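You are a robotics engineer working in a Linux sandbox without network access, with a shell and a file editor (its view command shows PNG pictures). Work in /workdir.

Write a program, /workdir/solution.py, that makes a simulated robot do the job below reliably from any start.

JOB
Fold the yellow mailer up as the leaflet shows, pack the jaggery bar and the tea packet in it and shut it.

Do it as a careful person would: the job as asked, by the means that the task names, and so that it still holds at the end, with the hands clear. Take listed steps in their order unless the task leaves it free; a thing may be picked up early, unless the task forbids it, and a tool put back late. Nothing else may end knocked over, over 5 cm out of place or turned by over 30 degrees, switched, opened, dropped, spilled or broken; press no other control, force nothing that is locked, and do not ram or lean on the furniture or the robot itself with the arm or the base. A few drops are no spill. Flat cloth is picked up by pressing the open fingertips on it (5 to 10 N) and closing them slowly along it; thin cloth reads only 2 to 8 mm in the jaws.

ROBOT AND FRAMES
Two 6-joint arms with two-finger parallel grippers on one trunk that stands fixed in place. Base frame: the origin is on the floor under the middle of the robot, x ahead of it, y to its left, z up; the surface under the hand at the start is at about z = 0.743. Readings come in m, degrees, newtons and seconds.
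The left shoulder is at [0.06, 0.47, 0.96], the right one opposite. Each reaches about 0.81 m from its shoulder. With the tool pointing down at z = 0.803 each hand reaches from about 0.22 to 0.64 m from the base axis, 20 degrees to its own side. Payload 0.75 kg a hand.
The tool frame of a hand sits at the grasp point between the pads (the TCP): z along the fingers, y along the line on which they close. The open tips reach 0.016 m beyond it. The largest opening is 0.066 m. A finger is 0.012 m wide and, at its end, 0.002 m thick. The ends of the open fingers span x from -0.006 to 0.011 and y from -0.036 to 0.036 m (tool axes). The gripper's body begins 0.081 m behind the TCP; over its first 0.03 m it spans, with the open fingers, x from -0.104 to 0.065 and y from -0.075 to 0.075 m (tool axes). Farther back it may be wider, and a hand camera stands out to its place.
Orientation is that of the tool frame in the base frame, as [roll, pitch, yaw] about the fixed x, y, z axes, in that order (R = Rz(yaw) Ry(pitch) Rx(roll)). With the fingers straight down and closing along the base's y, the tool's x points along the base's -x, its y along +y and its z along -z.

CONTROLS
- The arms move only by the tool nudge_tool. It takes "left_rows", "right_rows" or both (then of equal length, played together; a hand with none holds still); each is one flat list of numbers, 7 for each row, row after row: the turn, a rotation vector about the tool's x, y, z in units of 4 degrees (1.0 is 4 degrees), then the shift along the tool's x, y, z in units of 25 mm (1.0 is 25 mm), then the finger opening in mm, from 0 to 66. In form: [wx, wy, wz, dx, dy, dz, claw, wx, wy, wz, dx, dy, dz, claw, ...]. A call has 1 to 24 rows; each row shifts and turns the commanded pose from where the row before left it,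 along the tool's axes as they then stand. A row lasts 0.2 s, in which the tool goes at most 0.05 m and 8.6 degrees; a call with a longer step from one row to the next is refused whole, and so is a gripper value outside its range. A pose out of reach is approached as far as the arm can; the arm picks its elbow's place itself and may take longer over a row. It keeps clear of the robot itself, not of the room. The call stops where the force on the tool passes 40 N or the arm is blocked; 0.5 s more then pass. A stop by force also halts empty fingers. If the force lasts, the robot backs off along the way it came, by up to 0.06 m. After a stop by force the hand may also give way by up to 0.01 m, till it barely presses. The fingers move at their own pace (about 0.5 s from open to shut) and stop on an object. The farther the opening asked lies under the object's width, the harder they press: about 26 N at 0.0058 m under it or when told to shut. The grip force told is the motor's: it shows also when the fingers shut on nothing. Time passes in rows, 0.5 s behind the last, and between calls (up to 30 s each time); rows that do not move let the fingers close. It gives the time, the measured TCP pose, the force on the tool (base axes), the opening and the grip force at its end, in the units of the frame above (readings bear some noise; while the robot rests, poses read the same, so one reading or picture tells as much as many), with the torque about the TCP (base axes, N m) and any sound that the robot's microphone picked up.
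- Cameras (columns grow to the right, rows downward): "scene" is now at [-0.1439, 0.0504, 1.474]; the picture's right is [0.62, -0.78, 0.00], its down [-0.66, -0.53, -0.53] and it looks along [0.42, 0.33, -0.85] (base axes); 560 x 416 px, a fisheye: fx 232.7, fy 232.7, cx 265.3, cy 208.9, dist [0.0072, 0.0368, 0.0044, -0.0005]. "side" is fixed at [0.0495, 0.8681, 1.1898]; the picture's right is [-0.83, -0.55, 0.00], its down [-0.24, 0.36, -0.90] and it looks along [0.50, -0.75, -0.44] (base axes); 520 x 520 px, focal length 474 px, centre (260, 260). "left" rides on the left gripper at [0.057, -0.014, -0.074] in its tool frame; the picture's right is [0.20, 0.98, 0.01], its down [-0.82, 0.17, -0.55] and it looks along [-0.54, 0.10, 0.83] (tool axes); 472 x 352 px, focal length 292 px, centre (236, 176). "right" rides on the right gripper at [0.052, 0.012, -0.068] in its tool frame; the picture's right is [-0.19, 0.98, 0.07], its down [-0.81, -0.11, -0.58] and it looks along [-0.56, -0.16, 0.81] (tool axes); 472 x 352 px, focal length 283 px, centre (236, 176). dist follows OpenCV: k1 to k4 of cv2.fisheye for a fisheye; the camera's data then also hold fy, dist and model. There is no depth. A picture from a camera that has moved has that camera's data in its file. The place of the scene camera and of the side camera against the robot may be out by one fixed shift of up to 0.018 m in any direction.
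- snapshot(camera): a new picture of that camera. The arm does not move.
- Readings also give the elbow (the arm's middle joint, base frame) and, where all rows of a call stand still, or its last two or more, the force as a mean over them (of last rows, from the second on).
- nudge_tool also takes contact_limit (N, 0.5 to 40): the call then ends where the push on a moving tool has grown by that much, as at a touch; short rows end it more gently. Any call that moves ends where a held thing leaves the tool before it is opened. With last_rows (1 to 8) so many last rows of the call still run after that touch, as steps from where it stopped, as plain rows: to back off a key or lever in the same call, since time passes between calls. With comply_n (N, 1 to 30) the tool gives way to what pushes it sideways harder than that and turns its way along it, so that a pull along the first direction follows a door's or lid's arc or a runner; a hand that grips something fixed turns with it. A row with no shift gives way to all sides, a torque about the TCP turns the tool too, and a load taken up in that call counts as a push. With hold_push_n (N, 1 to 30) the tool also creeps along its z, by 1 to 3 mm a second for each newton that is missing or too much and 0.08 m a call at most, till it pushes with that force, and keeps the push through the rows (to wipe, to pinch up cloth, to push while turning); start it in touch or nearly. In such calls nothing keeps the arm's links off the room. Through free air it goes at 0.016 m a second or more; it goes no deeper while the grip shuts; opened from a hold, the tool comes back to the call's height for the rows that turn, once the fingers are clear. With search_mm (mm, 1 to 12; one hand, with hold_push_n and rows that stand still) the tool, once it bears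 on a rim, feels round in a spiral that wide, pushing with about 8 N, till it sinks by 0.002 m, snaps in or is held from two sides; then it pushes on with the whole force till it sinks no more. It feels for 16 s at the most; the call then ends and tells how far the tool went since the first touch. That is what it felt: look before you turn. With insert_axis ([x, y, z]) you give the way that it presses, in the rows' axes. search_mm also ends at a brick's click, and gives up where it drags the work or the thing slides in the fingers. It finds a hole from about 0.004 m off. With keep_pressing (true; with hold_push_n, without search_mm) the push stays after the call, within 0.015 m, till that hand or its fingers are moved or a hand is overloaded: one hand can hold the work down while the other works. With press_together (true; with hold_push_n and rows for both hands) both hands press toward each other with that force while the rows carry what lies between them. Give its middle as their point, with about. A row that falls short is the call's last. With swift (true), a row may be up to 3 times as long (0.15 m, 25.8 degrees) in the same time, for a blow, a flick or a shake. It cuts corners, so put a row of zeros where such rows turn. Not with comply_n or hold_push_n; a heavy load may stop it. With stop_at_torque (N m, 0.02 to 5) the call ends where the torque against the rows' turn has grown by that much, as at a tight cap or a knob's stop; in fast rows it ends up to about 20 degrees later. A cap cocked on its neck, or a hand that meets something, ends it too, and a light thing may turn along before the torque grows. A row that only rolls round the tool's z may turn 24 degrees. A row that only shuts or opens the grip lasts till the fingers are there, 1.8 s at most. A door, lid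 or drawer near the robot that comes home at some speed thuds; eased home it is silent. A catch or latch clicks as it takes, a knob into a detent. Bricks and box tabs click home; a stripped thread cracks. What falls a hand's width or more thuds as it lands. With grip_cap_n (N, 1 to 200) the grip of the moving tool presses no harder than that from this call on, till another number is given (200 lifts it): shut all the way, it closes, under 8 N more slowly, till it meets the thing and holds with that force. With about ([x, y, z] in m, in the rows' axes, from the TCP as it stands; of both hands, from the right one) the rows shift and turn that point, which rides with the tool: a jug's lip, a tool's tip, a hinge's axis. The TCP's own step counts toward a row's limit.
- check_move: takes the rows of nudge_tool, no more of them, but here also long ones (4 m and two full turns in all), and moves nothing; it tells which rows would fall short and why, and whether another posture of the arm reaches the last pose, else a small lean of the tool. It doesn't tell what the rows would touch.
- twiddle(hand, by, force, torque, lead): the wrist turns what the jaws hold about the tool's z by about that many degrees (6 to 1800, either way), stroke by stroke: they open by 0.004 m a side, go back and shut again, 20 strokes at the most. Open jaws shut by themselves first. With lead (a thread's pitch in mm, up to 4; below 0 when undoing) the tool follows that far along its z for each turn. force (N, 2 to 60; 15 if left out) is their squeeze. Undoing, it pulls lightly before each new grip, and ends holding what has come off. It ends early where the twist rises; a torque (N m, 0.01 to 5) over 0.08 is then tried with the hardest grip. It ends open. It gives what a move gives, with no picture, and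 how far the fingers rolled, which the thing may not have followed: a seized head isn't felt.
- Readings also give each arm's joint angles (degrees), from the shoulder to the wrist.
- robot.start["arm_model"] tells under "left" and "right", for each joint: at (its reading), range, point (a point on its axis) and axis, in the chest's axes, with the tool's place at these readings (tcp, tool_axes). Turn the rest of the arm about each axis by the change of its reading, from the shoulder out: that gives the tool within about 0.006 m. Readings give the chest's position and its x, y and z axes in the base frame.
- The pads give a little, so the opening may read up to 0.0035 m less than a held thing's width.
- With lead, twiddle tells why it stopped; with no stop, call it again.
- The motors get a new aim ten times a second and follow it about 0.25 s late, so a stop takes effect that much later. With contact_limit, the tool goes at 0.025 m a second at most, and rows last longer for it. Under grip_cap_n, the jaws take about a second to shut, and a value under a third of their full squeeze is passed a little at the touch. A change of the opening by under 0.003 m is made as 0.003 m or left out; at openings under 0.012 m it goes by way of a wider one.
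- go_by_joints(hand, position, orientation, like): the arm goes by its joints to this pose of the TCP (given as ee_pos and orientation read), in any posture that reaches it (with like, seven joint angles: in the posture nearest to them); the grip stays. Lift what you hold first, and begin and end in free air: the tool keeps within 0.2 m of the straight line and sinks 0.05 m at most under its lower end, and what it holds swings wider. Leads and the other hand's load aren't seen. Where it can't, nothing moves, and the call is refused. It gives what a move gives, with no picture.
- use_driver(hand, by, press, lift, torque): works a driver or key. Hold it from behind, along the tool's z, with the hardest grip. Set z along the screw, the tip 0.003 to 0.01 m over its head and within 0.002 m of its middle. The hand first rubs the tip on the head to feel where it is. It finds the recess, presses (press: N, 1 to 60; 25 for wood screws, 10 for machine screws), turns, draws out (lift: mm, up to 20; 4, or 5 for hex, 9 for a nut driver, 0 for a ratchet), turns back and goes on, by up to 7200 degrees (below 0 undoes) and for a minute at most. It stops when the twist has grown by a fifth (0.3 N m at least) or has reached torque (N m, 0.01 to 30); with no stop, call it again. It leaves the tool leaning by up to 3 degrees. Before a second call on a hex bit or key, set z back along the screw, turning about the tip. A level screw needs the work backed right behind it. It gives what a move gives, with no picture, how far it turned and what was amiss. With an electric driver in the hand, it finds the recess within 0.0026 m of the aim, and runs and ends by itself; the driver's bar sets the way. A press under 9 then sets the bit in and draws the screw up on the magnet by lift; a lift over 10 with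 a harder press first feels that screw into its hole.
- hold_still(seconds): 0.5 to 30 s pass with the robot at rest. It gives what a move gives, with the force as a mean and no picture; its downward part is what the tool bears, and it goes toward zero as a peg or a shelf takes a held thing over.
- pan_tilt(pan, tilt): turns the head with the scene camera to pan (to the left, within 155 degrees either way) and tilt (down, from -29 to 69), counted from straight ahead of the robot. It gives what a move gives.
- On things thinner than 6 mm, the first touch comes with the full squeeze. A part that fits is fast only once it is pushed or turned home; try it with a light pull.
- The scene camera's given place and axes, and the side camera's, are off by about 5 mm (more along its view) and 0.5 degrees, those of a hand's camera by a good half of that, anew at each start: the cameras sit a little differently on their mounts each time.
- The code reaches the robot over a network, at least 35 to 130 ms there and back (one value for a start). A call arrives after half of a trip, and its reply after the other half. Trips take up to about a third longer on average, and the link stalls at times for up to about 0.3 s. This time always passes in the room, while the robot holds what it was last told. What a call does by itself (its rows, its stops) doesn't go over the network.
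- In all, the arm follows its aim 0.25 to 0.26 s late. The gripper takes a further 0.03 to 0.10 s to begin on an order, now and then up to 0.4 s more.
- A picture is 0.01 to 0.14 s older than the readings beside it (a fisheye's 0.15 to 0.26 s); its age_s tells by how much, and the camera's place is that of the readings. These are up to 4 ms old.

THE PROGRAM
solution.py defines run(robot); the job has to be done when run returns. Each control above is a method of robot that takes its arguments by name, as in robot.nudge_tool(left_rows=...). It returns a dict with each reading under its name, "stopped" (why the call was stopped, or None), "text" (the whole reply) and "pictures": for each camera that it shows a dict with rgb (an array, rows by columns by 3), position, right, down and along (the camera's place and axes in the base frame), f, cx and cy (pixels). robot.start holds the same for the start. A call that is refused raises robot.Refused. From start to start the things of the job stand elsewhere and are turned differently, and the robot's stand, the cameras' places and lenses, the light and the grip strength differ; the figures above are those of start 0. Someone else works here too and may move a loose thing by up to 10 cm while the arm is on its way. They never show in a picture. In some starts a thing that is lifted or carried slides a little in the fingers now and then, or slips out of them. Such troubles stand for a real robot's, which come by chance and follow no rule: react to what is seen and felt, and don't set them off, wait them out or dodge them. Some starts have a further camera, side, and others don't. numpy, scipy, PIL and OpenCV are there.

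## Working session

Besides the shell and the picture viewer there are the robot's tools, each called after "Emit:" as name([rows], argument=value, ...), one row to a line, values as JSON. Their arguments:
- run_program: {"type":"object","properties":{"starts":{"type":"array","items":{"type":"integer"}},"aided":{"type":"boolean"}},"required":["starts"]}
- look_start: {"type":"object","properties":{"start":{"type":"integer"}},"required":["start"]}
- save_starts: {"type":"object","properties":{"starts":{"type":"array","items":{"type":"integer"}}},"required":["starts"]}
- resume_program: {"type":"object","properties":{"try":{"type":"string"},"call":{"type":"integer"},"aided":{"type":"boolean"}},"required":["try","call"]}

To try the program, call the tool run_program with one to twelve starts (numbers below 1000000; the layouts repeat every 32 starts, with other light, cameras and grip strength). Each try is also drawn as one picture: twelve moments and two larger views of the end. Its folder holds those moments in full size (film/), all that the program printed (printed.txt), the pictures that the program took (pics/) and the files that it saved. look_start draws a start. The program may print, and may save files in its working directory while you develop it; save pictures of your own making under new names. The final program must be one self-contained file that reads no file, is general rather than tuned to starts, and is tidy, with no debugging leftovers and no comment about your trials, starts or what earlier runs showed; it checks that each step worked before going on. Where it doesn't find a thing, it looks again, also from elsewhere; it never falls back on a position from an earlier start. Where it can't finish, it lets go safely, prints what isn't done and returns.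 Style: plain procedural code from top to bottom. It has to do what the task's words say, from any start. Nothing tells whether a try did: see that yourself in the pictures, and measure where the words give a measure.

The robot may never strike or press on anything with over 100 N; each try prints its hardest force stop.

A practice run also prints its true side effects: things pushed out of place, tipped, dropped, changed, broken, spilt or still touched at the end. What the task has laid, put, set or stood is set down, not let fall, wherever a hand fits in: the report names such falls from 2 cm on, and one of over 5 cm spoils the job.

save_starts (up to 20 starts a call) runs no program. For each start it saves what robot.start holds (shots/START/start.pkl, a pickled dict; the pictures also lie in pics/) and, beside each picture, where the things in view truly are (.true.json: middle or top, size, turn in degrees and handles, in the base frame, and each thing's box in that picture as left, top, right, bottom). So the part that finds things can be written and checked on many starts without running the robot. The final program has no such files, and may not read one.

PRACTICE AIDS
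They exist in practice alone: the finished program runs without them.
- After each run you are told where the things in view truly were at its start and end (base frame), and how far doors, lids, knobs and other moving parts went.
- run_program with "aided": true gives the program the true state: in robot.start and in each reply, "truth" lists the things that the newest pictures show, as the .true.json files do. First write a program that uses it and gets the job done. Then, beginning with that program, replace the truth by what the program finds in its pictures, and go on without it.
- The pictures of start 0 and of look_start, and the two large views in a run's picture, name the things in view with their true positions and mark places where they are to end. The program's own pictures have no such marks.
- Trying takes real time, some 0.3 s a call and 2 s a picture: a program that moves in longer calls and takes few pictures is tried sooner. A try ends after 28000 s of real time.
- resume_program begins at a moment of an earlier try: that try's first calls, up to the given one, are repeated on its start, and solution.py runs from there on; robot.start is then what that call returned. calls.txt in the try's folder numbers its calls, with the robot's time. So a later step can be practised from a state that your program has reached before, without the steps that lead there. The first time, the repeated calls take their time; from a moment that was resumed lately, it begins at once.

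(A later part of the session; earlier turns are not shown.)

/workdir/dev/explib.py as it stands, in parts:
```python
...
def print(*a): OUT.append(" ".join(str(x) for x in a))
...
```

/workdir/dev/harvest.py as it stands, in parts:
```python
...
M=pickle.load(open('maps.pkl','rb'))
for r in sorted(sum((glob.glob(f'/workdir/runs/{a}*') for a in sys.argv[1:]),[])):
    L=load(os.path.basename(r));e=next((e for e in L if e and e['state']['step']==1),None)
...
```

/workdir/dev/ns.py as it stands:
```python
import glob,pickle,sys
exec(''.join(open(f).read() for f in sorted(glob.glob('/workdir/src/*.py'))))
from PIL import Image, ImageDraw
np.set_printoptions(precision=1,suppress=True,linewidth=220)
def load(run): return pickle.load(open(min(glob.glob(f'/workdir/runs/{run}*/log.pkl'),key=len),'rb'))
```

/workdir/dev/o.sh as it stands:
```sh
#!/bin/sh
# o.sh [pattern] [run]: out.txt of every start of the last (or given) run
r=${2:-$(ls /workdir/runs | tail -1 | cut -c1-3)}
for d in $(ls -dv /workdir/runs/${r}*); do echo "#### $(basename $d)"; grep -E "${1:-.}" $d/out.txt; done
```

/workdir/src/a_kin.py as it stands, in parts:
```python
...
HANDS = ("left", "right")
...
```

Emit:
run_program(starts=[0,8,10,28,1,4,6,7], aided=true)

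```text
start 0: the program ran to its end; ended at 737 s after 330 calls; force stops 1, the hardest at 45 N; side effects: tea mailer front is still touched; picture: runs/062_start0/film.png
truly, at the start (base frame, m): yellow mailer middle [0.395, 0.279, 0.744], turned -81.0 degrees; jaggery bar middle [0.553, -0.054, 0.756], turned -116.0 degrees; yellow mailer inside top [0.399, 0.28, 0.746], turned -81.0 degrees; tea packet middle [0.472, -0.056, 0.757], turned -105.0 degrees; yellow mailer left outer wall middle [0.376, 0.404, 0.744], turned to -0.0 degrees (shut 90.0, open 0.0); yellow mailer left back ear middle [0.467, 0.407, 0.744], turned to 0.0 degrees (shut 90.0, open 0.0); yellow mailer back wall middle [0.486, 0.293, 0.744], turned to -0.0 degrees (shut 90.0, open 0.0); yellow mailer left wall top middle [0.371, 0.439, 0.744], turned to 0.0 degrees (shut 90.0, open 0.0); yellow mailer left front ear middle [0.289, 0.381, 0.744], turned to -0.0 degrees (shut 90.0, open 0.0); yellow mailer left inner wall middle [0.366, 0.474, 0.744], turned to 0.0 degrees (shut 90.0, open 0.0); yellow mailer front wall middle [0.305, 0.266, 0.744], turned to 0.0 degrees (shut 90.0, open 0.0); yellow mailer right inner wall middle [0.425, 0.084, 0.744], turned to 0.0 degrees (shut 90.0, open 0.0); yellow mailer right front ear middle [0.323, 0.151, 0.744], turned to -0.0 degrees (shut 90.0, open 0.0); yellow mailer left lid wing middle [0.559, 0.411, 0.744], turned to 0.0 degrees (shut 90.0, open 0.0); yellow mailer lid middle [0.575, 0.306, 0.744], turned to -0.0 degrees (shut 90.0, open 0.0); yellow mailer right wall top middle [0.419, 0.119, 0.744], turned to 0.0 degrees (shut 90.0, open 0.0)
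truly, at the end (base frame, m): yellow mailer middle [0.368, 0.092, 0.744], turned -112.0 degrees; jaggery bar middle [0.553, -0.056, 0.756], turned -114.0 degrees; yellow mailer inside top [0.372, 0.09, 0.746], turned -112.0 degrees; tea packet middle [0.473, -0.06, 0.757], turned -104.0 degrees; yellow mailer front wall middle [0.314, 0.114, 0.777], turned to 90.4 degrees (shut 90.0, open 0.0); yellow mailer right front ear middle [0.271, 0.006, 0.776], turned to 0.9 degrees (shut 90.0, open 0.0); yellow mailer left front ear middle [0.372, 0.188, 0.775], turned to 89.5 degrees (shut 90.0, open 0.0); yellow mailer left inner wall middle [0.408, 0.19, 0.815], turned to 68.9 degrees (shut 90.0, open 0.0); yellow mailer left outer wall middle [0.411, 0.198, 0.77], turned to 50.6 degrees (shut 90.0, open 0.0); yellow mailer right outer wall middle [0.321, -0.025, 0.745], turned to 0.1 degrees (shut 90.0, open 0.0); yellow mailer left back ear middle [0.436, 0.162, 0.778], turned to 89.4 degrees (shut 90.0, open 0.0); yellow mailer left wall top middle [0.419, 0.217, 0.798], turned to 34.8 degrees (shut 90.0, open 0.0); yellow mailer right wall top middle [0.308, -0.058, 0.745], turned to 0.1 degrees (shut 90.0, open 0.0); yellow mailer back wall middle [0.427, 0.068, 0.777], turned to 83.6 degrees (shut 90.0, open 0.0); yellow mailer right lid wing middle [0.396, -0.034, 0.867], turned to 0.0 degrees (shut 90.0, open 0.0); yellow mailer right back ear middle [0.391, -0.041, 0.775], turned to -18.7 degrees (shut 90.0, open 0.0)
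truly, parts that move: yellow mailer left outer wall turns from 90 (shut) to 0 (open) degrees: -0 at the start, -0 to 90.4 on the way, 50.6 at the end; yellow mailer left back ear turns from 90 (shut) to 0 (open) degrees: 0 at the start, -39.5 to 172 on the way, 89.4 at the end; yellow mailer back wall turns from 90 (shut) to 0 (open) degrees: -0 at the start, -0 to 151.9 on the way, 83.6 at the end; yellow mailer left wall top turns from 90 (shut) to 0 (open) degrees: 0 at the start, 0 to 60.8 on the way, 34.8 at the end; yellow mailer left front ear turns from 90 (shut) to 0 (open) degrees: -0 at the start, -0 to 172 on the way, 89.5 at the end; yellow mailer left inner wall turns from 90 (shut) to 0 (open) degrees: 0 at the start, 0 to 121.6 on the way, 68.9 at the end; yellow mailer front wall turns from 90 (shut) to 0 (open) degrees: 0 at the start, 0 to 103 on the way, 90.4 at the end; yellow mailer right inner wall turns from 90 (shut) to 0 (open) degrees: 0 at the start, 0 to 0.4 on the way, 0.1 at the end
Trouble in raising the back wall: a pose was out of reach
Trouble in closing the left side: the left side's tabs do not hold
Trouble in closing the left side: stopped in row 19 (left hand): the force on the tool passed its limit at 45 N (the readings are from after the stop); the commanded pose is now the measured one

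start 8: the program ran to its end; ended at 699 s after 321 calls; force stops 0; side effects: tea mailer front is still touched; tea mailer left side is still touched; tea mailer left roll is still touched; tea mailer left inner is still touched; picture: runs/062_start8/film.png
truly, at the start (base frame, m): yellow mailer middle [0.33, 0.269, 0.748], turned -104.0 degrees; jaggery bar middle [0.389, -0.107, 0.761], turned -75.0 degrees; yellow mailer inside top [0.334, 0.268, 0.75], turned -104.0 degrees; tea packet middle [0.455, -0.055, 0.761], turned 128.0 degrees; parcel tray middle [0.422, -0.081, 0.753], turned 128.0 degrees; yellow mailer right inner wall middle [0.28, 0.078, 0.748], turned to 0.0 degrees (shut 90.0, open 0.0); yellow mailer right wall top middle [0.289, 0.113, 0.748], turned to 0.0 degrees (shut 90.0, open 0.0); yellow mailer right back ear middle [0.388, 0.134, 0.748], turned to 0.0 degrees (shut 90.0, open 0.0); yellow mailer right outer wall middle [0.298, 0.147, 0.748], turned to -0.0 degrees (shut 90.0, open 0.0); yellow mailer right lid wing middle [0.479, 0.121, 0.748], turned to 0.0 degrees (shut 90.0, open 0.0); yellow mailer left back ear middle [0.446, 0.359, 0.748], turned to 0.0 degrees (shut 90.0, open 0.0); yellow mailer back wall middle [0.419, 0.246, 0.748], turned to -0.0 degrees (shut 90.0, open 0.0); yellow mailer left outer wall middle [0.361, 0.391, 0.748], turned to -0.0 degrees (shut 90.0, open 0.0); yellow mailer left lid wing middle [0.533, 0.326, 0.748], turned to 0.0 degrees (shut 90.0, open 0.0); yellow mailer left wall top middle [0.37, 0.426, 0.748], turned to 0.0 degrees (shut 90.0, open 0.0); yellow mailer lid middle [0.506, 0.224, 0.748], turned to -0.0 degrees (shut 90.0, open 0.0)
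truly, at the end (base frame, m): yellow mailer middle [0.378, 0.221, 0.764], turned -103.0 degrees; jaggery bar middle [0.389, -0.108, 0.761], turned -76.0 degrees; yellow mailer inside top [0.382, 0.22, 0.765], turned -103.0 degrees; tea packet middle [0.456, -0.057, 0.761], turned 127.0 degrees; yellow mailer left wall top middle [0.401, 0.318, 0.843], turned to 6.2 degrees (shut 90.0, open 0.0); yellow mailer left inner wall middle [0.396, 0.298, 0.871], turned to 38.3 degrees (shut 90.0, open 0.0); yellow mailer left front ear middle [0.365, 0.311, 0.805], turned to 90.7 degrees (shut 90.0, open 0.0); yellow mailer front wall middle [0.32, 0.231, 0.796], turned to 89.7 degrees (shut 90.0, open 0.0); yellow mailer left outer wall middle [0.4, 0.314, 0.807], turned to 77.3 degrees (shut 90.0, open 0.0); yellow mailer right front ear middle [0.294, 0.118, 0.782], turned to 1.4 degrees (shut 90.0, open 0.0); yellow mailer left back ear middle [0.431, 0.296, 0.807], turned to 90.3 degrees (shut 90.0, open 0.0); yellow mailer right outer wall middle [0.35, 0.099, 0.751], turned to 2.5 degrees (shut 90.0, open 0.0); yellow mailer left lid wing middle [0.461, 0.295, 0.898], turned to 8.2 degrees (shut 90.0, open 0.0); yellow mailer back wall middle [0.437, 0.203, 0.796], turned to 85.8 degrees (shut 90.0, open 0.0); yellow mailer right wall top middle [0.342, 0.064, 0.748], turned to 2.5 degrees (shut 90.0, open 0.0); yellow mailer right back ear middle [0.42, 0.091, 0.781], turned to -19.9 degrees (shut 90.0, open 0.0)
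truly, parts that move: yellow mailer right inner wall turns from 90 (shut) to 0 (open) degrees: 0 at the start, 0 to 1.1 on the way, 1 at the end; yellow mailer right wall top turns from 90 (shut) to 0 (open) degrees: 0 at the start, -0.4 to 10.7 on the way, 2.5 at the end; yellow mailer right back ear turns from 90 (shut) to 0 (open) degrees: 0 at the start, -40.8 to 0 on the way, -19.9 at the end; yellow mailer right outer wall turns from 90 (shut) to 0 (open) degrees: -0 at the start, -0.1 to 2.5 on the way, 2.5 at the end; yellow mailer right lid wing turns from 90 (shut) to 0 (open) degrees: 0 at the start, 0 to 0 on the way, 0 at the end; yellow mailer left back ear turns from 90 (shut) to 0 (open) degrees: 0 at the start, -37.4 to 172 on the way, 90.3 at the end; yellow mailer back wall turns from 90 (shut) to 0 (open) degrees: -0 at the start, -0 to 151.1 on the way, 85.8 at the end; yellow mailer left outer wall turns from 90 (shut) to 0 (open) degrees: -0 at the start, -0 to 90.4 on the way, 77.3 at the end
Trouble in closing the left side: stopped in row 2 (left hand): the held thing left the tool; the commanded pose is now the measured one
Trouble in closing the left side: the left side's tabs do not hold

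start 10: the program ran to its end; ended at 711 s after 344 calls; force stops 2, the hardest at 52 N; side effects: tea mailer front is still touched; tea mailer left inner is still touched; picture: runs/062_start10/film.png
truly, at the start (base frame, m): yellow mailer middle [0.293, 0.203, 0.732], turned -103.0 degrees; jaggery bar middle [0.335, -0.203, 0.744], turned -10.0 degrees; yellow mailer inside top [0.297, 0.202, 0.733], turned -103.0 degrees; tea packet middle [0.353, -0.107, 0.745], turned 38.0 degrees; parcel tray middle [0.344, -0.155, 0.736], turned -11.0 degrees; yellow mailer right inner wall middle [0.248, 0.011, 0.732], turned to 0.0 degrees (shut 90.0, open 0.0); yellow mailer right back ear middle [0.355, 0.069, 0.732], turned to 0.0 degrees (shut 90.0, open 0.0); yellow mailer right wall top middle [0.256, 0.045, 0.732], turned to 0.0 degrees (shut 90.0, open 0.0); yellow mailer right lid wing middle [0.446, 0.058, 0.732], turned to 0.0 degrees (shut 90.0, open 0.0); yellow mailer right outer wall middle [0.265, 0.08, 0.732], turned to -0.0 degrees (shut 90.0, open 0.0); yellow mailer back wall middle [0.382, 0.182, 0.732], turned to -0.0 degrees (shut 90.0, open 0.0); yellow mailer front wall middle [0.204, 0.223, 0.732], turned to 0.0 degrees (shut 90.0, open 0.0); yellow mailer right front ear middle [0.179, 0.11, 0.732], turned to -0.0 degrees (shut 90.0, open 0.0); yellow mailer left outer wall middle [0.322, 0.326, 0.732], turned to -0.0 degrees (shut 90.0, open 0.0); yellow mailer left back ear middle [0.407, 0.296, 0.732], turned to 0.0 degrees (shut 90.0, open 0.0); yellow mailer lid middle [0.47, 0.162, 0.732], turned to -0.0 degrees (shut 90.0, open 0.0)
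truly, at the end (base frame, m): yellow mailer middle [0.423, 0.202, 0.732], turned -106.0 degrees; jaggery bar middle [0.335, -0.203, 0.744], turned -10.0 degrees; yellow mailer inside top [0.427, 0.201, 0.733], turned -106.0 degrees; tea packet middle [0.353, -0.107, 0.745], turned 38.0 degrees; yellow mailer left inner wall middle [0.445, 0.28, 0.795], turned to 76.2 degrees (shut 90.0, open 0.0); yellow mailer left wall top middle [0.454, 0.311, 0.796], turned to 40.6 degrees (shut 90.0, open 0.0); yellow mailer left outer wall middle [0.452, 0.302, 0.762], turned to 70.2 degrees (shut 90.0, open 0.0); yellow mailer front wall middle [0.366, 0.218, 0.764], turned to 89.7 degrees (shut 90.0, open 0.0); yellow mailer left front ear middle [0.416, 0.296, 0.763], turned to 92.6 degrees (shut 90.0, open 0.0); yellow mailer right front ear middle [0.335, 0.106, 0.763], turned to 1.0 degrees (shut 90.0, open 0.0); yellow mailer left back ear middle [0.482, 0.257, 0.762], turned to 142.6 degrees (shut 90.0, open 0.0); yellow mailer left lid wing middle [0.5, 0.29, 0.854], turned to 12.2 degrees (shut 90.0, open 0.0); yellow mailer right outer wall middle [0.389, 0.081, 0.732], turned to 0.2 degrees (shut 90.0, open 0.0); yellow mailer lid middle [0.476, 0.187, 0.854], turned to -0.1 degrees (shut 90.0, open 0.0); yellow mailer back wall middle [0.479, 0.186, 0.764], turned to 92.2 degrees (shut 90.0, open 0.0); yellow mailer right wall top middle [0.379, 0.046, 0.732], turned to 0.1 degrees (shut 90.0, open 0.0)
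truly, parts that move: yellow mailer right inner wall turns from 90 (shut) to 0 (open) degrees: 0 at the start, 0 to 0.5 on the way, 0.2 at the end; yellow mailer right back ear turns from 90 (shut) to 0 (open) degrees: 0 at the start, -46.5 to 0 on the way, -22.7 at the end; yellow mailer right wall top turns from 90 (shut) to 0 (open) degrees: 0 at the start, -0.4 to 0.8 on the way, 0.1 at the end; yellow mailer right lid wing turns from 90 (shut) to 0 (open) degrees: 0 at the start, 0 to 0 on the way, 0 at the end; yellow mailer right outer wall turns from 90 (shut) to 0 (open) degrees: -0 at the start, -0.3 to 2.6 on the way, 0.2 at the end; yellow mailer back wall turns from 90 (shut) to 0 (open) degrees: -0 at the start, -0 to 152.6 on the way, 92.2 at the end; yellow mailer front wall turns from 90 (shut) to 0 (open) degrees: 0 at the start, 0 to 102.8 on the way, 89.7 at the end; yellow mailer right front ear turns from 90 (shut) to 0 (open) degrees: -0 at the start, -0 to 2.1 on the way, 1 at the end
Trouble in raising the back wall: a pose was out of reach
Trouble in raising the back wall: a pose was out of reach
Trouble in closing the left side: stopped in row 2 (left hand): the held thing left the tool; the commanded pose is now the measured one
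Trouble in closing the left side: stopped in row 17 (left hand): the force on the tool passed its limit at 52 N (the readings are from after the stop); the commanded pose is now the measured one

start 28: the program ran to its end; ended at 971 s after 505 calls; force stops 1, the hardest at 40 N; side effects: none; picture: runs/062_start28/film.png
truly, at the start (base frame, m): yellow mailer middle [0.326, 0.162, 0.749], turned -36.0 degrees; jaggery bar middle [0.563, -0.158, 0.76], turned -140.0 degrees; yellow mailer inside top [0.328, 0.165, 0.75], turned -36.0 degrees; tea packet middle [0.504, -0.089, 0.762], turned 8.0 degrees; yellow mailer back wall middle [0.38, 0.236, 0.749], turned to -0.0 degrees (shut 90.0, open 0.0); yellow mailer lid middle [0.433, 0.308, 0.749], turned to -0.0 degrees (shut 90.0, open 0.0); yellow mailer left back ear middle [0.285, 0.304, 0.749], turned to 0.0 degrees (shut 90.0, open 0.0); yellow mailer right back ear middle [0.473, 0.166, 0.749], turned to 0.0 degrees (shut 90.0, open 0.0); yellow mailer left lid wing middle [0.348, 0.372, 0.749], turned to 0.0 degrees (shut 90.0, open 0.0); yellow mailer right lid wing middle [0.519, 0.246, 0.749], turned to 0.0 degrees (shut 90.0, open 0.0); yellow mailer left outer wall middle [0.224, 0.237, 0.749], turned to -0.0 degrees (shut 90.0, open 0.0); yellow mailer right outer wall middle [0.427, 0.088, 0.749], turned to -0.0 degrees (shut 90.0, open 0.0); yellow mailer tuck flap middle [0.484, 0.378, 0.749], turned to -0.0 degrees (shut 90.0, open 0.0); yellow mailer left wall top middle [0.195, 0.258, 0.749], turned to 0.0 degrees (shut 90.0, open 0.0); yellow mailer right wall top middle [0.456, 0.066, 0.749], turned to 0.0 degrees (shut 90.0, open 0.0); yellow mailer front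 wall middle [0.272, 0.089, 0.749], turned to 0.0 degrees (shut 90.0, open 0.0)
truly, at the end (base frame, m): yellow mailer middle [0.367, 0.05, 0.749], turned -1.0 degrees; jaggery bar middle [0.361, 0.064, 0.76], turned -1.0 degrees; yellow mailer inside top [0.367, 0.054, 0.75], turned -1.0 degrees; tea packet middle [0.361, 0.068, 0.78], turned -180.0 degrees; yellow mailer back wall middle [0.368, 0.108, 0.781], turned to 91.1 degrees (shut 90.0, open 0.0); mailer leaflet middle [0.753, 0.444, 0.88], turned -54.0 degrees; yellow mailer left back ear middle [0.277, 0.083, 0.779], turned to 89.5 degrees (shut 90.0, open 0.0); yellow mailer right back ear middle [0.458, 0.081, 0.779], turned to 89.5 degrees (shut 90.0, open 0.0); yellow mailer lid middle [0.367, 0.05, 0.811], turned to 91.2 degrees (shut 90.0, open 0.0); yellow mailer left wall top middle [0.277, 0.051, 0.814], turned to 79.9 degrees (shut 90.0, open 0.0)
truly, parts that move: yellow mailer back wall turns from 90 (shut) to 0 (open) degrees: -0 at the start, -0 to 152.4 on the way, 91.1 at the end; yellow mailer lid turns from 90 (shut) to 0 (open) degrees: -0 at the start, -44.8 to 91.3 on the way, 91.2 at the end; yellow mailer left back ear turns from 90 (shut) to 0 (open) degrees: 0 at the start, -40.7 to 172 on the way, 89.5 at the end; yellow mailer right back ear turns from 90 (shut) to 0 (open) degrees: 0 at the start, -45.6 to 172 on the way, 89.5 at the end; yellow mailer left lid wing turns from 90 (shut) to 0 (open) degrees: 0 at the start, -6.8 to 172 on the way, 103.2 at the end; yellow mailer right lid wing turns from 90 (shut) to 0 (open) degrees: 0 at the start, 0 to 172 on the way, 96.9 at the end; yellow mailer left outer wall turns from 90 (shut) to 0 (open) degrees: -0 at the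 start, -0.3 to 90.4 on the way, 89.7 at the end; yellow mailer right outer wall turns from 90 (shut) to 0 (open) degrees: -0 at the start, -0 to 90.3 on the way, 89.7 at the end
Trouble in raising the front wall: stopped in row 20 (left hand): the force on the tool passed its limit at 40 N (the readings are from after the stop); the commanded pose is now the measured one
Trouble in closing the right side: the right side's tabs do not hold
The mailer is folded, packed and shut.

start 1: the program ran to its end; ended at 958 s after 482 calls; force stops 0; side effects: none; picture: runs/062_start1/film.png
truly, at the start (base frame, m): yellow mailer middle [0.332, -0.007, 0.744], turned -81.0 degrees; jaggery bar middle [0.347, -0.326, 0.756], turned -119.0 degrees; yellow mailer inside top [0.336, -0.007, 0.745], turned -81.0 degrees; tea packet middle [0.431, -0.342, 0.757], turned 80.0 degrees; yellow mailer back wall middle [0.423, 0.007, 0.744], turned to -0.0 degrees (shut 90.0, open 0.0); parcel tray middle [0.389, -0.334, 0.749], turned -100.0 degrees; yellow mailer left outer wall middle [0.313, 0.117, 0.744], turned to -0.0 degrees (shut 90.0, open 0.0); yellow mailer left back ear middle [0.404, 0.121, 0.744], turned to 0.0 degrees (shut 90.0, open 0.0); yellow mailer right inner wall middle [0.362, -0.202, 0.744], turned to 0.0 degrees (shut 90.0, open 0.0); yellow mailer front wall middle [0.242, -0.021, 0.744], turned to 0.0 degrees (shut 90.0, open 0.0); yellow mailer left wall top middle [0.308, 0.153, 0.744], turned to 0.0 degrees (shut 90.0, open 0.0); yellow mailer right wall top middle [0.357, -0.167, 0.744], turned to 0.0 degrees (shut 90.0, open 0.0); yellow mailer left front ear middle [0.226, 0.094, 0.744], turned to -0.0 degrees (shut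 90.0, open 0.0); yellow mailer lid middle [0.512, 0.02, 0.744], turned to -0.0 degrees (shut 90.0, open 0.0); yellow mailer right back ear middle [0.439, -0.109, 0.744], turned to 0.0 degrees (shut 90.0, open 0.0); yellow mailer right outer wall middle [0.351, -0.132, 0.744], turned to -0.0 degrees (shut 90.0, open 0.0)
truly, at the end (base frame, m): yellow mailer middle [0.365, 0.052, 0.744], turned 1.0 degrees; jaggery bar middle [0.364, 0.068, 0.755], turned 1.0 degrees; yellow mailer inside top [0.365, 0.056, 0.745], turned 1.0 degrees; tea packet middle [0.364, 0.066, 0.774], turned -179.0 degrees; parcel tray middle [0.389, -0.334, 0.749], turned -100.0 degrees; napkin middle [0.509, -0.534, 0.765], its own corners [[0.512, -0.516, 0.743], [0.487, -0.632, 0.751], [0.521, -0.652, 0.743], [0.598, -0.427, 0.743]], 30% lying open; yellow mailer back wall middle [0.364, 0.111, 0.776], turned to 91.0 degrees (shut 90.0, open 0.0); yellow mailer left back ear middle [0.275, 0.083, 0.775], turned to 89.5 degrees (shut 90.0, open 0.0); yellow mailer right back ear middle [0.455, 0.086, 0.775], turned to 89.5 degrees (shut 90.0, open 0.0); yellow mailer lid middle [0.365, 0.053, 0.806], turned to 91.3 degrees (shut 90.0, open 0.0)
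truly, parts that move: yellow mailer back wall turns from 90 (shut) to 0 (open) degrees: -0 at the start, -0 to 152.3 on the way, 91 at the end; yellow mailer left outer wall turns from 90 (shut) to 0 (open) degrees: -0 at the start, -0.2 to 90.4 on the way, 89.7 at the end; yellow mailer left back ear turns from 90 (shut) to 0 (open) degrees: 0 at the start, -40.7 to 172 on the way, 89.5 at the end; yellow mailer right inner wall turns from 90 (shut) to 0 (open) degrees: 0 at the start, 0 to 110.4 on the way, 99.5 at the end; yellow mailer front wall turns from 90 (shut) to 0 (open) degrees: 0 at the start, 0 to 101.2 on the way, 89.4 at the end; yellow mailer left wall top turns from 90 (shut) to 0 (open) degrees: 0 at the start, -0.2 to 97.7 on the way, 80.1 at the end; yellow mailer right wall top turns from 90 (shut) to 0 (open) degrees: 0 at the start, -0.5 to 98.2 on the way, 79.8 at the end; yellow mailer left front ear turns from 90 (shut) to 0 (open) degrees: -0 at the start, -0 to 172 on the way, 89.5 at the end
Trouble in closing the right side: a pose was out of reach
Trouble in shutting the lid: the lid does not stay shut
Trouble in shutting the lid: the lid does not stay shut

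start 4: the program ran to its end; ended at 914 s after 462 calls; force stops 0; side effects: none; picture: runs/062_start4/film.png
truly, at the start (base frame, m): yellow mailer middle [0.384, 0.119, 0.734], turned -57.0 degrees; jaggery bar middle [0.45, -0.2, 0.746], turned 144.0 degrees; yellow mailer inside top [0.387, 0.122, 0.736], turned -57.0 degrees; tea packet middle [0.344, -0.231, 0.747], turned 115.0 degrees; yellow mailer front wall middle [0.307, 0.069, 0.734], turned to 0.0 degrees (shut 90.0, open 0.0); yellow mailer left front ear middle [0.244, 0.167, 0.734], turned to -0.0 degrees (shut 90.0, open 0.0); yellow mailer left outer wall middle [0.314, 0.225, 0.734], turned to -0.0 degrees (shut 90.0, open 0.0); parcel tray middle [0.405, -0.219, 0.739], turned -77.0 degrees; yellow mailer right front ear middle [0.372, -0.027, 0.734], turned to -0.0 degrees (shut 90.0, open 0.0); yellow mailer back wall middle [0.46, 0.17, 0.734], turned to -0.0 degrees (shut 90.0, open 0.0); yellow mailer right outer wall middle [0.453, 0.014, 0.734], turned to -0.0 degrees (shut 90.0, open 0.0); yellow mailer left wall top middle [0.295, 0.255, 0.734], turned to 0.0 degrees (shut 90.0, open 0.0); yellow mailer left back ear middle [0.395, 0.266, 0.734], turned to 0.0 degrees (shut 90.0, open 0.0); yellow mailer right wall top middle [0.472, -0.016, 0.734], turned to 0.0 degrees (shut 90.0, open 0.0); yellow mailer left inner wall middle [0.275, 0.284, 0.734], turned to 0.0 degrees (shut 90.0, open 0.0); yellow mailer right back ear middle [0.523, 0.072, 0.734], turned to 0.0 degrees (shut 90.0, open 0.0)
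truly, at the end (base frame, m): yellow mailer middle [0.361, 0.049, 0.734], turned 0.0 degrees; jaggery bar middle [0.361, 0.065, 0.745], turned -180.0 degrees; yellow mailer inside top [0.361, 0.053, 0.736], turned 0.0 degrees; tea packet middle [0.365, 0.069, 0.765], turned -180.0 degrees; parcel tray middle [0.404, -0.219, 0.739], turned -76.0 degrees; napkin middle [0.611, -0.356, 0.756], its own corners [[0.61, -0.337, 0.733], [0.607, -0.456, 0.741], [0.644, -0.47, 0.733], [0.679, -0.235, 0.733]], 30% lying open; yellow mailer back wall middle [0.361, 0.107, 0.767], turned to 91.2 degrees (shut 90.0, open 0.0); yellow mailer left back ear middle [0.271, 0.082, 0.765], turned to 89.5 degrees (shut 90.0, open 0.0); yellow mailer right back ear middle [0.451, 0.08, 0.765], turned to 89.5 degrees (shut 90.0, open 0.0); yellow mailer lid middle [0.361, 0.049, 0.797], turned to 91.1 degrees (shut 90.0, open 0.0)
truly, parts that move: yellow mailer front wall turns from 90 (shut) to 0 (open) degrees: 0 at the start, 0 to 103 on the way, 89.2 at the end; yellow mailer left front ear turns from 90 (shut) to 0 (open) degrees: -0 at the start, -0 to 172 on the way, 89.5 at the end; yellow mailer left outer wall turns from 90 (shut) to 0 (open) degrees: -0 at the start, -0 to 90.4 on the way, 89.7 at the end; yellow mailer right front ear turns from 90 (shut) to 0 (open) degrees: -0 at the start, -0 to 172 on the way, 89.5 at the end; yellow mailer back wall turns from 90 (shut) to 0 (open) degrees: -0 at the start, -0 to 151.8 on the way, 91.2 at the end; yellow mailer right outer wall turns from 90 (shut) to 0 (open) degrees: -0 at the start, -0 to 90.4 on the way, 89.6 at the end; yellow mailer left wall top turns from 90 (shut) to 0 (open) degrees: 0 at the start, 0 to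 97.8 on the way, 80 at the end; yellow mailer left back ear turns from 90 (shut) to 0 (open) degrees: 0 at the start, -38.5 to 172 on the way, 89.5 at the end
Trouble in shutting the lid: the lid does not stay shut
Trouble in shutting the lid: the lid does not stay shut

start 6: the program ran to its end; ended at 992 s after 511 calls; force stops 1, the hardest at 44 N; side effects: none; picture: runs/062_start6/film.png
truly, at the start (base frame, m): yellow mailer middle [0.334, 0.124, 0.747], turned -73.0 degrees; jaggery bar middle [0.382, -0.214, 0.76], turned 126.0 degrees; yellow mailer inside top [0.338, 0.125, 0.749], turned -73.0 degrees; tea packet middle [0.455, -0.178, 0.76], turned 124.0 degrees; parcel tray middle [0.411, -0.199, 0.752], turned -59.0 degrees; yellow mailer right inner wall middle [0.392, -0.065, 0.747], turned to 0.0 degrees (shut 90.0, open 0.0); yellow mailer right wall top middle [0.381, -0.031, 0.747], turned to 0.0 degrees (shut 90.0, open 0.0); yellow mailer right outer wall middle [0.371, 0.003, 0.747], turned to -0.0 degrees (shut 90.0, open 0.0); yellow mailer right front ear middle [0.282, -0.014, 0.747], turned to -0.0 degrees (shut 90.0, open 0.0); yellow mailer front wall middle [0.247, 0.097, 0.747], turned to 0.0 degrees (shut 90.0, open 0.0); yellow mailer right back ear middle [0.454, 0.039, 0.747], turned to 0.0 degrees (shut 90.0, open 0.0); yellow mailer left front ear middle [0.214, 0.208, 0.747], turned to -0.0 degrees (shut 90.0, open 0.0); yellow mailer left outer wall middle [0.297, 0.244, 0.747], turned to -0.0 degrees (shut 90.0, open 0.0); yellow mailer left wall top middle [0.287, 0.278, 0.747], turned to 0.0 degrees (shut 90.0, open 0.0); yellow mailer back wall middle [0.422, 0.151, 0.747], turned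 to -0.0 degrees (shut 90.0, open 0.0); yellow mailer left back ear middle [0.386, 0.261, 0.747], turned to 0.0 degrees (shut 90.0, open 0.0)
truly, at the end (base frame, m): yellow mailer middle [0.351, 0.049, 0.747], turned -8.0 degrees; jaggery bar middle [0.352, 0.065, 0.759], turned 173.0 degrees; yellow mailer inside top [0.351, 0.053, 0.749], turned -8.0 degrees; tea packet middle [0.353, 0.067, 0.78], turned 173.0 degrees; napkin middle [0.617, -0.414, 0.769], its own corners [[0.616, -0.395, 0.746], [0.616, -0.515, 0.754], [0.654, -0.527, 0.746], [0.681, -0.29, 0.746]], 30% lying open; parcel tray middle [0.411, -0.199, 0.752], turned -59.0 degrees; yellow mailer back wall middle [0.359, 0.107, 0.78], turned to 91.2 degrees (shut 90.0, open 0.0); yellow mailer left back ear middle [0.266, 0.094, 0.778], turned to 89.5 degrees (shut 90.0, open 0.0); yellow mailer left wall top middle [0.261, 0.062, 0.813], turned to 80.3 degrees (shut 90.0, open 0.0); yellow mailer left lid wing middle [0.275, 0.061, 0.786], turned to 103.2 degrees (shut 90.0, open 0.0); yellow mailer lid middle [0.351, 0.049, 0.81], turned to 91.1 degrees (shut 90.0, open 0.0); yellow mailer left inner wall middle [0.265, 0.061, 0.781], turned to 99.0 degrees (shut 90.0, open 0.0); yellow mailer left outer wall middle [0.258, 0.062, 0.78], turned to 89.7 degrees (shut 90.0, open 0.0)
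truly, parts that move: yellow mailer right inner wall turns from 90 (shut) to 0 (open) degrees: 0 at the start, 0 to 109.5 on the way, 99.2 at the end; yellow mailer right wall top turns from 90 (shut) to 0 (open) degrees: 0 at the start, -0.6 to 98.1 on the way, 80.1 at the end; yellow mailer right outer wall turns from 90 (shut) to 0 (open) degrees: -0 at the start, -0 to 90.4 on the way, 89.7 at the end; yellow mailer right front ear turns from 90 (shut) to 0 (open) degrees: -0 at the start, -0 to 172 on the way, 89.5 at the end; yellow mailer front wall turns from 90 (shut) to 0 (open) degrees: 0 at the start, 0 to 102.5 on the way, 89.2 at the end; yellow mailer right back ear turns from 90 (shut) to 0 (open) degrees: 0 at the start, -45.1 to 172 on the way, 89.5 at the end; yellow mailer left front ear turns from 90 (shut) to 0 (open) degrees: -0 at the start, -0 to 172 on the way, 89.5 at the end; yellow mailer left outer wall turns from 90 (shut) to 0 (open) degrees: -0 at the start, -0 to 90.4 on the way, 89.7 at the end
Trouble in raising the front wall: stopped in row 1 (left hand): the force on the tool passed its limit at 44 N (the readings are from after the stop); the commanded pose is now the measured one
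Trouble in raising the front wall: the front wall did not come up
The mailer is folded, packed and shut.

start 7: the program ran to its end; ended at 890 s after 469 calls; force stops 0; side effects: none; picture: runs/062_start7/film.png
truly, at the start (base frame, m): yellow mailer middle [0.369, 0.219, 0.741], turned -48.0 degrees; jaggery bar middle [0.318, -0.203, 0.753], turned 165.0 degrees; yellow mailer inside top [0.372, 0.221, 0.743], turned -48.0 degrees; tea packet middle [0.296, -0.278, 0.754], turned -11.0 degrees; parcel tray middle [0.31, -0.227, 0.746], turned -12.0 degrees; yellow mailer front wall middle [0.302, 0.158, 0.741], turned to 0.0 degrees (shut 90.0, open 0.0); yellow mailer right front ear middle [0.38, 0.072, 0.741], turned to -0.0 degrees (shut 90.0, open 0.0); yellow mailer left front ear middle [0.225, 0.245, 0.741], turned to -0.0 degrees (shut 90.0, open 0.0); yellow mailer right inner wall middle [0.501, 0.072, 0.741], turned to 0.0 degrees (shut 90.0, open 0.0); yellow mailer right wall top middle [0.478, 0.098, 0.741], turned to 0.0 degrees (shut 90.0, open 0.0); yellow mailer right outer wall middle [0.454, 0.125, 0.741], turned to -0.0 degrees (shut 90.0, open 0.0); yellow mailer left outer wall middle [0.285, 0.312, 0.741], turned to -0.0 degrees (shut 90.0, open 0.0); yellow mailer left wall top middle [0.261, 0.339, 0.741], turned to 0.0 degrees (shut 90.0, open 0.0); yellow mailer back wall middle [0.437, 0.28, 0.741], turned to -0.0 degrees (shut 90.0, open 0.0); yellow mailer left inner wall middle [0.237, 0.365, 0.741], turned to 0.0 degrees (shut 90.0, open 0.0); yellow mailer right back ear middle [0.514, 0.193, 0.741], turned to 0.0 degrees (shut 90.0, open 0.0)
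truly, at the end (base frame, m): yellow mailer middle [0.375, 0.079, 0.741], turned 6.0 degrees; jaggery bar middle [0.375, 0.099, 0.752], turned -173.0 degrees; yellow mailer inside top [0.374, 0.083, 0.743], turned 6.0 degrees; tea packet middle [0.374, 0.097, 0.772], turned 7.0 degrees; napkin middle [0.506, -0.411, 0.763], its own corners [[0.509, -0.392, 0.74], [0.484, -0.509, 0.748], [0.518, -0.529, 0.74], [0.595, -0.304, 0.74]], 30% lying open; parcel tray middle [0.31, -0.227, 0.746], turned -12.0 degrees; yellow mailer back wall middle [0.368, 0.138, 0.774], turned to 91.1 degrees (shut 90.0, open 0.0); yellow mailer left back ear middle [0.281, 0.101, 0.772], turned to 89.5 degrees (shut 90.0, open 0.0); yellow mailer right back ear middle [0.461, 0.121, 0.772], turned to 89.5 degrees (shut 90.0, open 0.0); yellow mailer lid middle [0.375, 0.08, 0.804], turned to 91.2 degrees (shut 90.0, open 0.0); yellow mailer left wall top middle [0.285, 0.07, 0.807], turned to 79.9 degrees (shut 90.0, open 0.0); yellow mailer right wall top middle [0.464, 0.089, 0.807], turned to 80.1 degrees (shut 90.0, open 0.0); yellow mailer left lid wing middle [0.298, 0.072, 0.78], turned to 102.0 degrees (shut 90.0, open 0.0); yellow mailer right lid wing middle [0.452, 0.089, 0.78], turned to 99.4 degrees (shut 90.0, open 0.0); yellow mailer left inner wall middle [0.289, 0.07, 0.776], turned to 99.3 degrees (shut 90.0, open 0.0); yellow mailer right inner wall middle [0.46, 0.089, 0.776], turned to 99.2 degrees (shut 90.0, open 0.0)
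truly, parts that move: yellow mailer front wall turns from 90 (shut) to 0 (open) degrees: 0 at the start, 0 to 101.1 on the way, 89.3 at the end; yellow mailer right front ear turns from 90 (shut) to 0 (open) degrees: -0 at the start, -0 to 172 on the way, 89.5 at the end; yellow mailer left front ear turns from 90 (shut) to 0 (open) degrees: -0 at the start, -0 to 172 on the way, 89.5 at the end; yellow mailer right inner wall turns from 90 (shut) to 0 (open) degrees: 0 at the start, 0 to 109.6 on the way, 99.2 at the end; yellow mailer right wall top turns from 90 (shut) to 0 (open) degrees: 0 at the start, -0.5 to 94.9 on the way, 80.1 at the end; yellow mailer right outer wall turns from 90 (shut) to 0 (open) degrees: -0 at the start, -0 to 90.4 on the way, 89.7 at the end; yellow mailer left outer wall turns from 90 (shut) to 0 (open) degrees: -0 at the start, -0.2 to 90.4 on the way, 89.7 at the end; yellow mailer left wall top turns from 90 (shut) to 0 (open) degrees: 0 at the start, 0 to 92.2 on the way, 79.9 at the end
The mailer is folded, packed and shut.
```

```bash
cd /workdir; dev/o.sh '!!|EXC|no clear|wrong|^lid ' | sed -E 's/\(the readings are from after the|the force on the tool passed its|; the commanded pose is now the measured one|move_together:[0-9]+//g' | cut -c1-200; for s in 0 8 10; do echo "## $s"; sed -n '/step 3/,$p' runs/062_start$s/out.txt | cut -c1-130 | grep -v '^!!\|^place'; done
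```

```text
#### 062_start0
!! 111 a pose was out of reach raise_back_wall:1506 pin:1105 approach:1060 travel:524 go_to_posture:512
!! 284 the left side's tabs do not hold close_left_side:1650 close_side:1630
!! 312 stopped in row 19 (left hand):  limit at 45 N  close_left_side:1650 close_side:1626 roll_side:1595 work:1078  B=92 Lo=72 Lt=26 Li=91 Lbe=138
!! 330 a pose is out of the right arm's reach close_left_side:1648 hold_wall:1225 work:1078  line_steps:291
#### 062_start1
!! 307 a pose was out of reach close_right_side:1663 close_side:1629 survey:1462 park:530 travel:524 go_to_posture:512
lid 81.65785545419781 91.3
!! 450 the lid does not stay shut shut_lid:1843
lid 82.13541553843086 91.3
!! 466 the lid does not stay shut shut_lid:1843
lid 82.0987659282055 91.3
!! 482 the lid does not stay shut shut_lid:1843
#### 062_start4
lid 81.92149211028944 91.1
!! 430 the lid does not stay shut shut_lid:1843
lid 83.68320114113584 91.1
!! 446 the lid does not stay shut shut_lid:1843
lid 81.22885323179929 91.1
!! 462 the lid does not stay shut shut_lid:1843
#### 062_start6
!! 173 stopped in row 1 (left hand):  limit at 44 N  raise_front_wall:1549 pry:1190 grip:1083  B=89
!! 207 the front wall did not come up raise_front_wall:1561
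lid 90.81536349555171 91.1
#### 062_start7
lid 85.52902646354286 91.2
#### 062_start8
!! 237 stopped in row 2 (left hand): the held thing left the tool close_left_side:1650 close_side:1626 roll_side:1597 work:1078  Lt=70 Li=106
!! 285 the left side's tabs do not hold close_left_side:1650 close_side:1630
!! 321 stopped in row 5 (left hand): the held thing left the tool close_left_side:1650 close_side:1626 roll_side:1606 work:1078  B=86 Lo=78 Lt=4 Li=37 Ro=2 Rt=2
#### 062_start10
!! 84 a pose was out of reach raise_back_wall:1500 make_room:1262 slide_to:1158 drag:1139 
!! 97 a pose was out of reach raise_back_wall:1500 make_room:1262 slide_to:1158 drag:1139 
!! 275 stopped in row 2 (left hand): the held thing left the tool close_left_side:1650 close_side:1626 roll_side:1597 work:1078  Lt=69 Li=109
!! 309 stopped in row 17 (left hand):  limit at 52 N  close_left_side:1650 close_side:1626 roll_side:1595 work:1078  B=92 Lo=73 Lt=21 Li=95 Lfe=93 Lbe=141
!! 344 stopped in row 18 (left hand):  limit at 48 N  close_left_side:1650 close_side:1626 roll_side:1595 work:1078  B=92 Lo=70 Lt=40 Li=77 Lbe=143
#### 062_start28
!! 179 stopped in row 20 (left hand):  limit at 40 N  raise_front_wall:1549 pry:1191 work:1078  F=10
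!! 338 the right side's tabs do not hold close_right_side:1663 close_side:1630
lid 87.69434282891551 91.2
## 0
== 227 step 3 t 481 F=51 B=87
231 look 0.8 back:85
233 look 0.9 M[4 1 -1]
238 held w2.0 l[-59 39 37]f[-3 4 7] M[-96 -64 -4] F=90
245 held w2.0 r[-58 -39 36]f[-2 -3 1]
251 ploughed l[-56 65 39]f[-2 1 2] M[4 -2 -1] Lfe=147
253 flap shut w6.4 l[-57 63 42]f[4 1 -1] M[2 -1 0] B=85 Lfe=172
257 look 1.0 Lfe=90
260 ploughed l[53 72 45]f[-4 1 3] M[0 -2 -1] Lbe=130
262 flap shut w4.6 l[59 70 45]f[-1 1 -4] M[0 -2 -1] B=89 Lbe=172
265 look 1.0 B=86 Lfe=83
267 under l[2 224 4]f[4 5 -4] M[-1 -2 -1] t11 F=79 Lbe=90
270 rolled w36 l[-2 82 11]f[0 -3 3] M[2 0 -1] F=90 B=80 Lo=89 Lt=57 Li=102 Lfe=90
272 shut w8.4 l[-1 90 13]f[5 0 -9] M[1 2 -1] t2 Li=122 Ro=2
275 down w8.7 l[-2 90 7]f[-11 6 28] B=82 Lt=61 Li=119
284 look 0.7 M[8 2 -2] left outer:49 left top:27 left inner:61 F=51 Lo=51 Lt=34 Li=68 Lbe=88
== 285 step 3 t 615
286 look 0.9 left outer:50 left top:33 left inner:67
288 look 0.9 Ro=0
292 held w2.0 l[-59 39 39]f[-4 2 2] M[-2 -95 -16] F=89
299 held w2.0 r[-59 -38 36]f[-1 -6 3]
308 look 0.9 B=88
310 under l[-3 131 69]f[-4 0 2] M[0 -2 0]
== 317 step 3 t 692 F=51 Lo=51 Lt=35 Li=69 Lbe=90
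321 look 0.8 M[-3 -2 0] left outer:46 left top:46 left inner:70
323 look 0.9 B=85
327 held w2.0 l[-58 41 37]f[-4 1 3] M[-3 13 -10] F=90 Rbe=-19
end 3 t 737
## 8
== 194 step 3 t 402 F=51 B=85
197 look 0.8 M[3 0 0] back:83
199 look 0.8 M[5 0 -1]
204 held w1.7 l[-59 38 39]f[-1 3 14] M[-93 -57 1] F=90
211 held w1.7 r[-60 -39 36]f[-2 1 0]
217 ploughed l[-58 64 39]f[1 1 1] M[5 -2 0] Lfe=151
219 flap shut w6.2 l[-58 63 42]f[3 1 4] M[2 0 1] Lfe=172
223 look 1.0 Lfe=94
226 ploughed l[50 71 45]f[-4 1 2] M[2 -3 -1] Lbe=131
228 flap shut w4.8 l[58 70 45]f[-2 1 0] M[1 -3 -1] B=89 Lbe=172
231 look 1.0 B=86 Lfe=88
233 under l[2 225 3]f[3 4 -3] M[1 -4 0] t11 F=79 Lbe=90
236 rolled w36 l[-2 84 11]f[1 -3 3] M[4 -2 0] F=90 Lo=89 Lt=95 Li=67
== 242 step 3 t 515 F=52 Lo=50 Lt=45 Li=59 Lfe=86
245 look 0.9 left outer:51 left top:32 left inner:67 B=84
252 held w2.0 l[-60 37 38]f[-3 0 8] M[9 -5 -11] F=90
259 held w1.7 r[-60 -38 37]f[-2 -2 1]
268 look 1.0 B=89 Lt=47 Lfe=88
270 under l[-2 129 71]f[-4 -1 3]
272 rolled w56 l[8 78 34]f[-10 -6 28] M[6 -2 0] B=92 Lo=76 Lt=6 Li=110 Lfe=94 Lbe=128
274 shut w55.2 l[9 77 32]f[4 -10 5] M[5 -1 -1] Lbe=125
277 down w54.3 l[5 82 13]f[2 -4 5] lid=-1 Lo=72 Lt=12 Li=106 Lbe=107 Lw=11
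285 look 0.6 M[12 -1 -1] left outer:44 left top:33 left inner:68 F=52 B=80 Lo=39 Lt=20 Li=52 Lbe=90
== 286 step 3 t 616
287 look 0.8 left outer:38 left top:20 left inner:54
tight 3
293 held w1.7 l[-59 41 37]f[-1 0 4] M[30 -5 -6] F=90
300 held w2.0 r[-60 -39 37]f[-2 -3 3]
309 look 0.9 B=88 Lw=8
311 under l[-2 128 70]f[-3 0 2]
313 rolled w46 l[-1 106 21]f[-12 15 27] M[3 -4 -2] Lo=57 Lt=29 Li=66
315 shut w45.9 l[-1 102 24]f[1 7 8] M[4 -4 -2] Lo=61 Lt=24 Lfe=91
318 down w50.1 l[-4 106 9]f[-1 12 22] M[4 -4 -2] Lo=53 Lt=36 Li=72
end 3 t 698
## 10
== 234 step 3 t 441 F=50 B=87
237 look 0.7 M[3 0 -1] back:83
239 look 0.7 M[4 0 -1]
243 held w1.9 l[-60 38 40]f[1 -1 2] M[-55 13 -2] F=89
249 held w1.9 r[-60 -39 37]f[-2 -5 2] M[2 0 0]
255 ploughed l[-59 66 40]f[-3 3 2] M[5 -2 0] Lfe=150
257 flap shut w6.3 l[-57 64 42]f[-2 4 6] B=86 Lfe=172
261 look 0.8 Lfe=93
264 ploughed l[50 71 46]f[-3 2 2] M[3 -3 -1] Lbe=131
266 flap shut w4.8 l[57 70 46]f[5 3 0] M[2 -2 0] B=90 lid=0 Lbe=172
269 look 0.9 B=87 Lfe=86
271 under l[1 225 4]f[4 3 -4] M[2 -4 0] t11 F=79 Lbe=90
274 rolled w36 l[-2 87 12]f[1 -3 5] M[3 -3 0] F=90 Lo=89 Lt=88 Li=77 Lfe=90 Rbe=-23
== 280 step 3 t 543 F=51 Lo=50 Lt=42 Li=62 Lfe=86
283 look 0.7 M[5 1 -1] left outer:50 left top:28 left inner:63
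285 look 0.7 M[7 2 -2]
289 held w1.9 l[-59 37 39]f[0 0 10] M[-12 11 -21] F=90 B=85
296 held w1.9 r[-59 -40 35]f[0 -5 1]
305 look 0.9 B=89 Lt=44 Lfe=88 Lw=12
307 under l[-3 130 69]f[-4 1 1]
== 314 step 3 t 627 F=51 Lo=50 Lt=43 Li=62 Lbe=90
318 look 0.7 M[7 1 -2] left outer:50 left top:27 left inner:62 B=88
320 look 0.8 M[3 1 -1]
324 held w1.9 l[-60 39 39]f[1 0 3] M[-19 5 -6] F=89 B=86
331 held w1.9 r[-59 -40 36]f[-3 -7 2]
340 look 0.9 B=89 Lt=45
342 under l[-6 128 70]f[-3 0 1] M[3 0 -1]
end 3 t 710
```

```bash
cd /workdir/dev; cat > tab.py <<'E'
# tab.py tag_regex keys runs... : true angles at the tagged lines
from ns import *
import os,re
S={'front wall':'F','back wall':'B','lid':'lid','tuck flap':'tuck',**{s+' '+k:s[0].upper()+v for s in HANDS for k,v in {'outer wall':'o','wall top':'t','inner wall':'i','front ear':'fe','back ear':'be','lid wing':'w'}.items()}}
for r in sorted(sum((glob.glob(f'/workdir/runs/{a}*') for a in sys.argv[3:]),[])):
    L=load(os.path.basename(r));A=[];a={}
    for e in L:
        if e: a={**a,**{S[t['name'][14:]]:t['now'] for t in e.get('truth',[]) if t['name'][14:] in S}}
        A.append(a)
    o=[]
    for l in open(r+'/out.txt'):
        m=re.match(r'(?:== |!! )?(\d+) ('+sys.argv[1]+')',l)
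        if m: o.append(m[2]+':'+','.join(f'{A[int(m[1])].get(k,0):.0f}' for k in sys.argv[2].split(',')))
    if o: print(r[14:].replace('start',''),' | '.join(o[:int(os.environ.get('N',99))]))
E
N=6 python3 tab.py 'step 3|rolled w\d+|shut w[\d.]+|down w[\d.]+|step 4|heard' B,Lt,Li 058 060 061 062
```

```text
058_5 step 3:87,0,0 | rolled w36:86,97,65 | shut w8.6:86,70,110 | heard:86,80,100 | down w8.8:87,80,100 | step 4:88,80,99
060_24 step 3:87,0,-0 | rolled w36:86,96,64 | shut w8.3:86,70,110 | heard:86,80,101 | down w8.8:86,80,101 | step 4:88,79,100
060_28 step 3:86,0,0 | rolled w34:77,45,108 | shut w9.7:78,53,125 | down w9.5:80,56,122 | step 3:80,33,71
060_3 step 3:86,0,0 | step 3:86,0,0
060_8 step 3:86,0,-0 | step 3:86,0,-0
061_10 step 3:87,-0,-0 | step 3:87,-0,-0 | step 3:87,-0,-0
061_2 step 3:87,0,0 | rolled w36:86,95,68 | shut w8.3:86,70,110 | heard:86,80,100 | down w8.5:86,80,100 | step 4:88,80,99
061_28 step 3:86,0,-0 | rolled w36:86,98,64 | shut w8.6:86,71,109 | heard:86,80,100 | down w9.2:87,80,100 | step 4:88,80,99
061_3 step 3:87,0,-0 | rolled w37:86,96,65 | shut w8.8:86,70,110 | heard:87,80,100 | down w8.8:87,80,100 | step 4:88,80,99
061_31 step 3:87,0,0 | rolled w36:86,96,65 | shut w8.2:86,71,110 | heard:87,80,100 | down w9.0:87,80,100 | step 4:88,80,99
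061_9 step 3:86,0,-0 | rolled w36:85,95,67 | shut w8.4:85,71,109 | down w8.7:85,79,101 | step 4:85,79,100 | rolled w36:87,80,99
062_0 step 3:87,0,-0 | rolled w36:80,57,102 | shut w8.4:81,58,122 | down w8.7:82,61,119 | step 3:83,34,68 | step 3:88,35,69
062_1 step 3:87,0,0 | rolled w37:86,98,64 | shut w8.4:86,70,110 | heard:87,80,100 | down w8.7:87,80,100 | step 4:88,80,99
062_10 step 3:87,0,-0 | rolled w36:86,88,77 | step 3:86,42,62 | step 3:88,43,62
062_28 step 3:87,0,-0 | rolled w36:86,98,64 | shut w8.4:86,70,110 | down w8.4:86,78,102 | heard:87,80,100 | step 4:88,80,99
062_4 step 3:85,0,-0 | rolled w37:86,98,64 | shut w8.3:86,71,110 | heard:86,80,100 | down w9.0:87,80,100 | step 4:88,80,99
062_6 step 3:85,0,-0 | rolled w36:87,97,64 | shut w8.2:87,71,109 | heard:87,80,100 | down w9.0:87,80,100 | step 4:88,80,99
062_7 step 3:87,0,0 | rolled w36:86,92,71 | shut w8.3:86,71,109 | heard:87,80,100 | down w8.8:87,80,100 | step 4:88,80,99
062_8 step 3:85,0,-0 | rolled w36:85,95,67 | step 3:85,45,59 | rolled w56:92,6,110 | shut w55.2:92,5,112 | down w54.3:91,12,106
```

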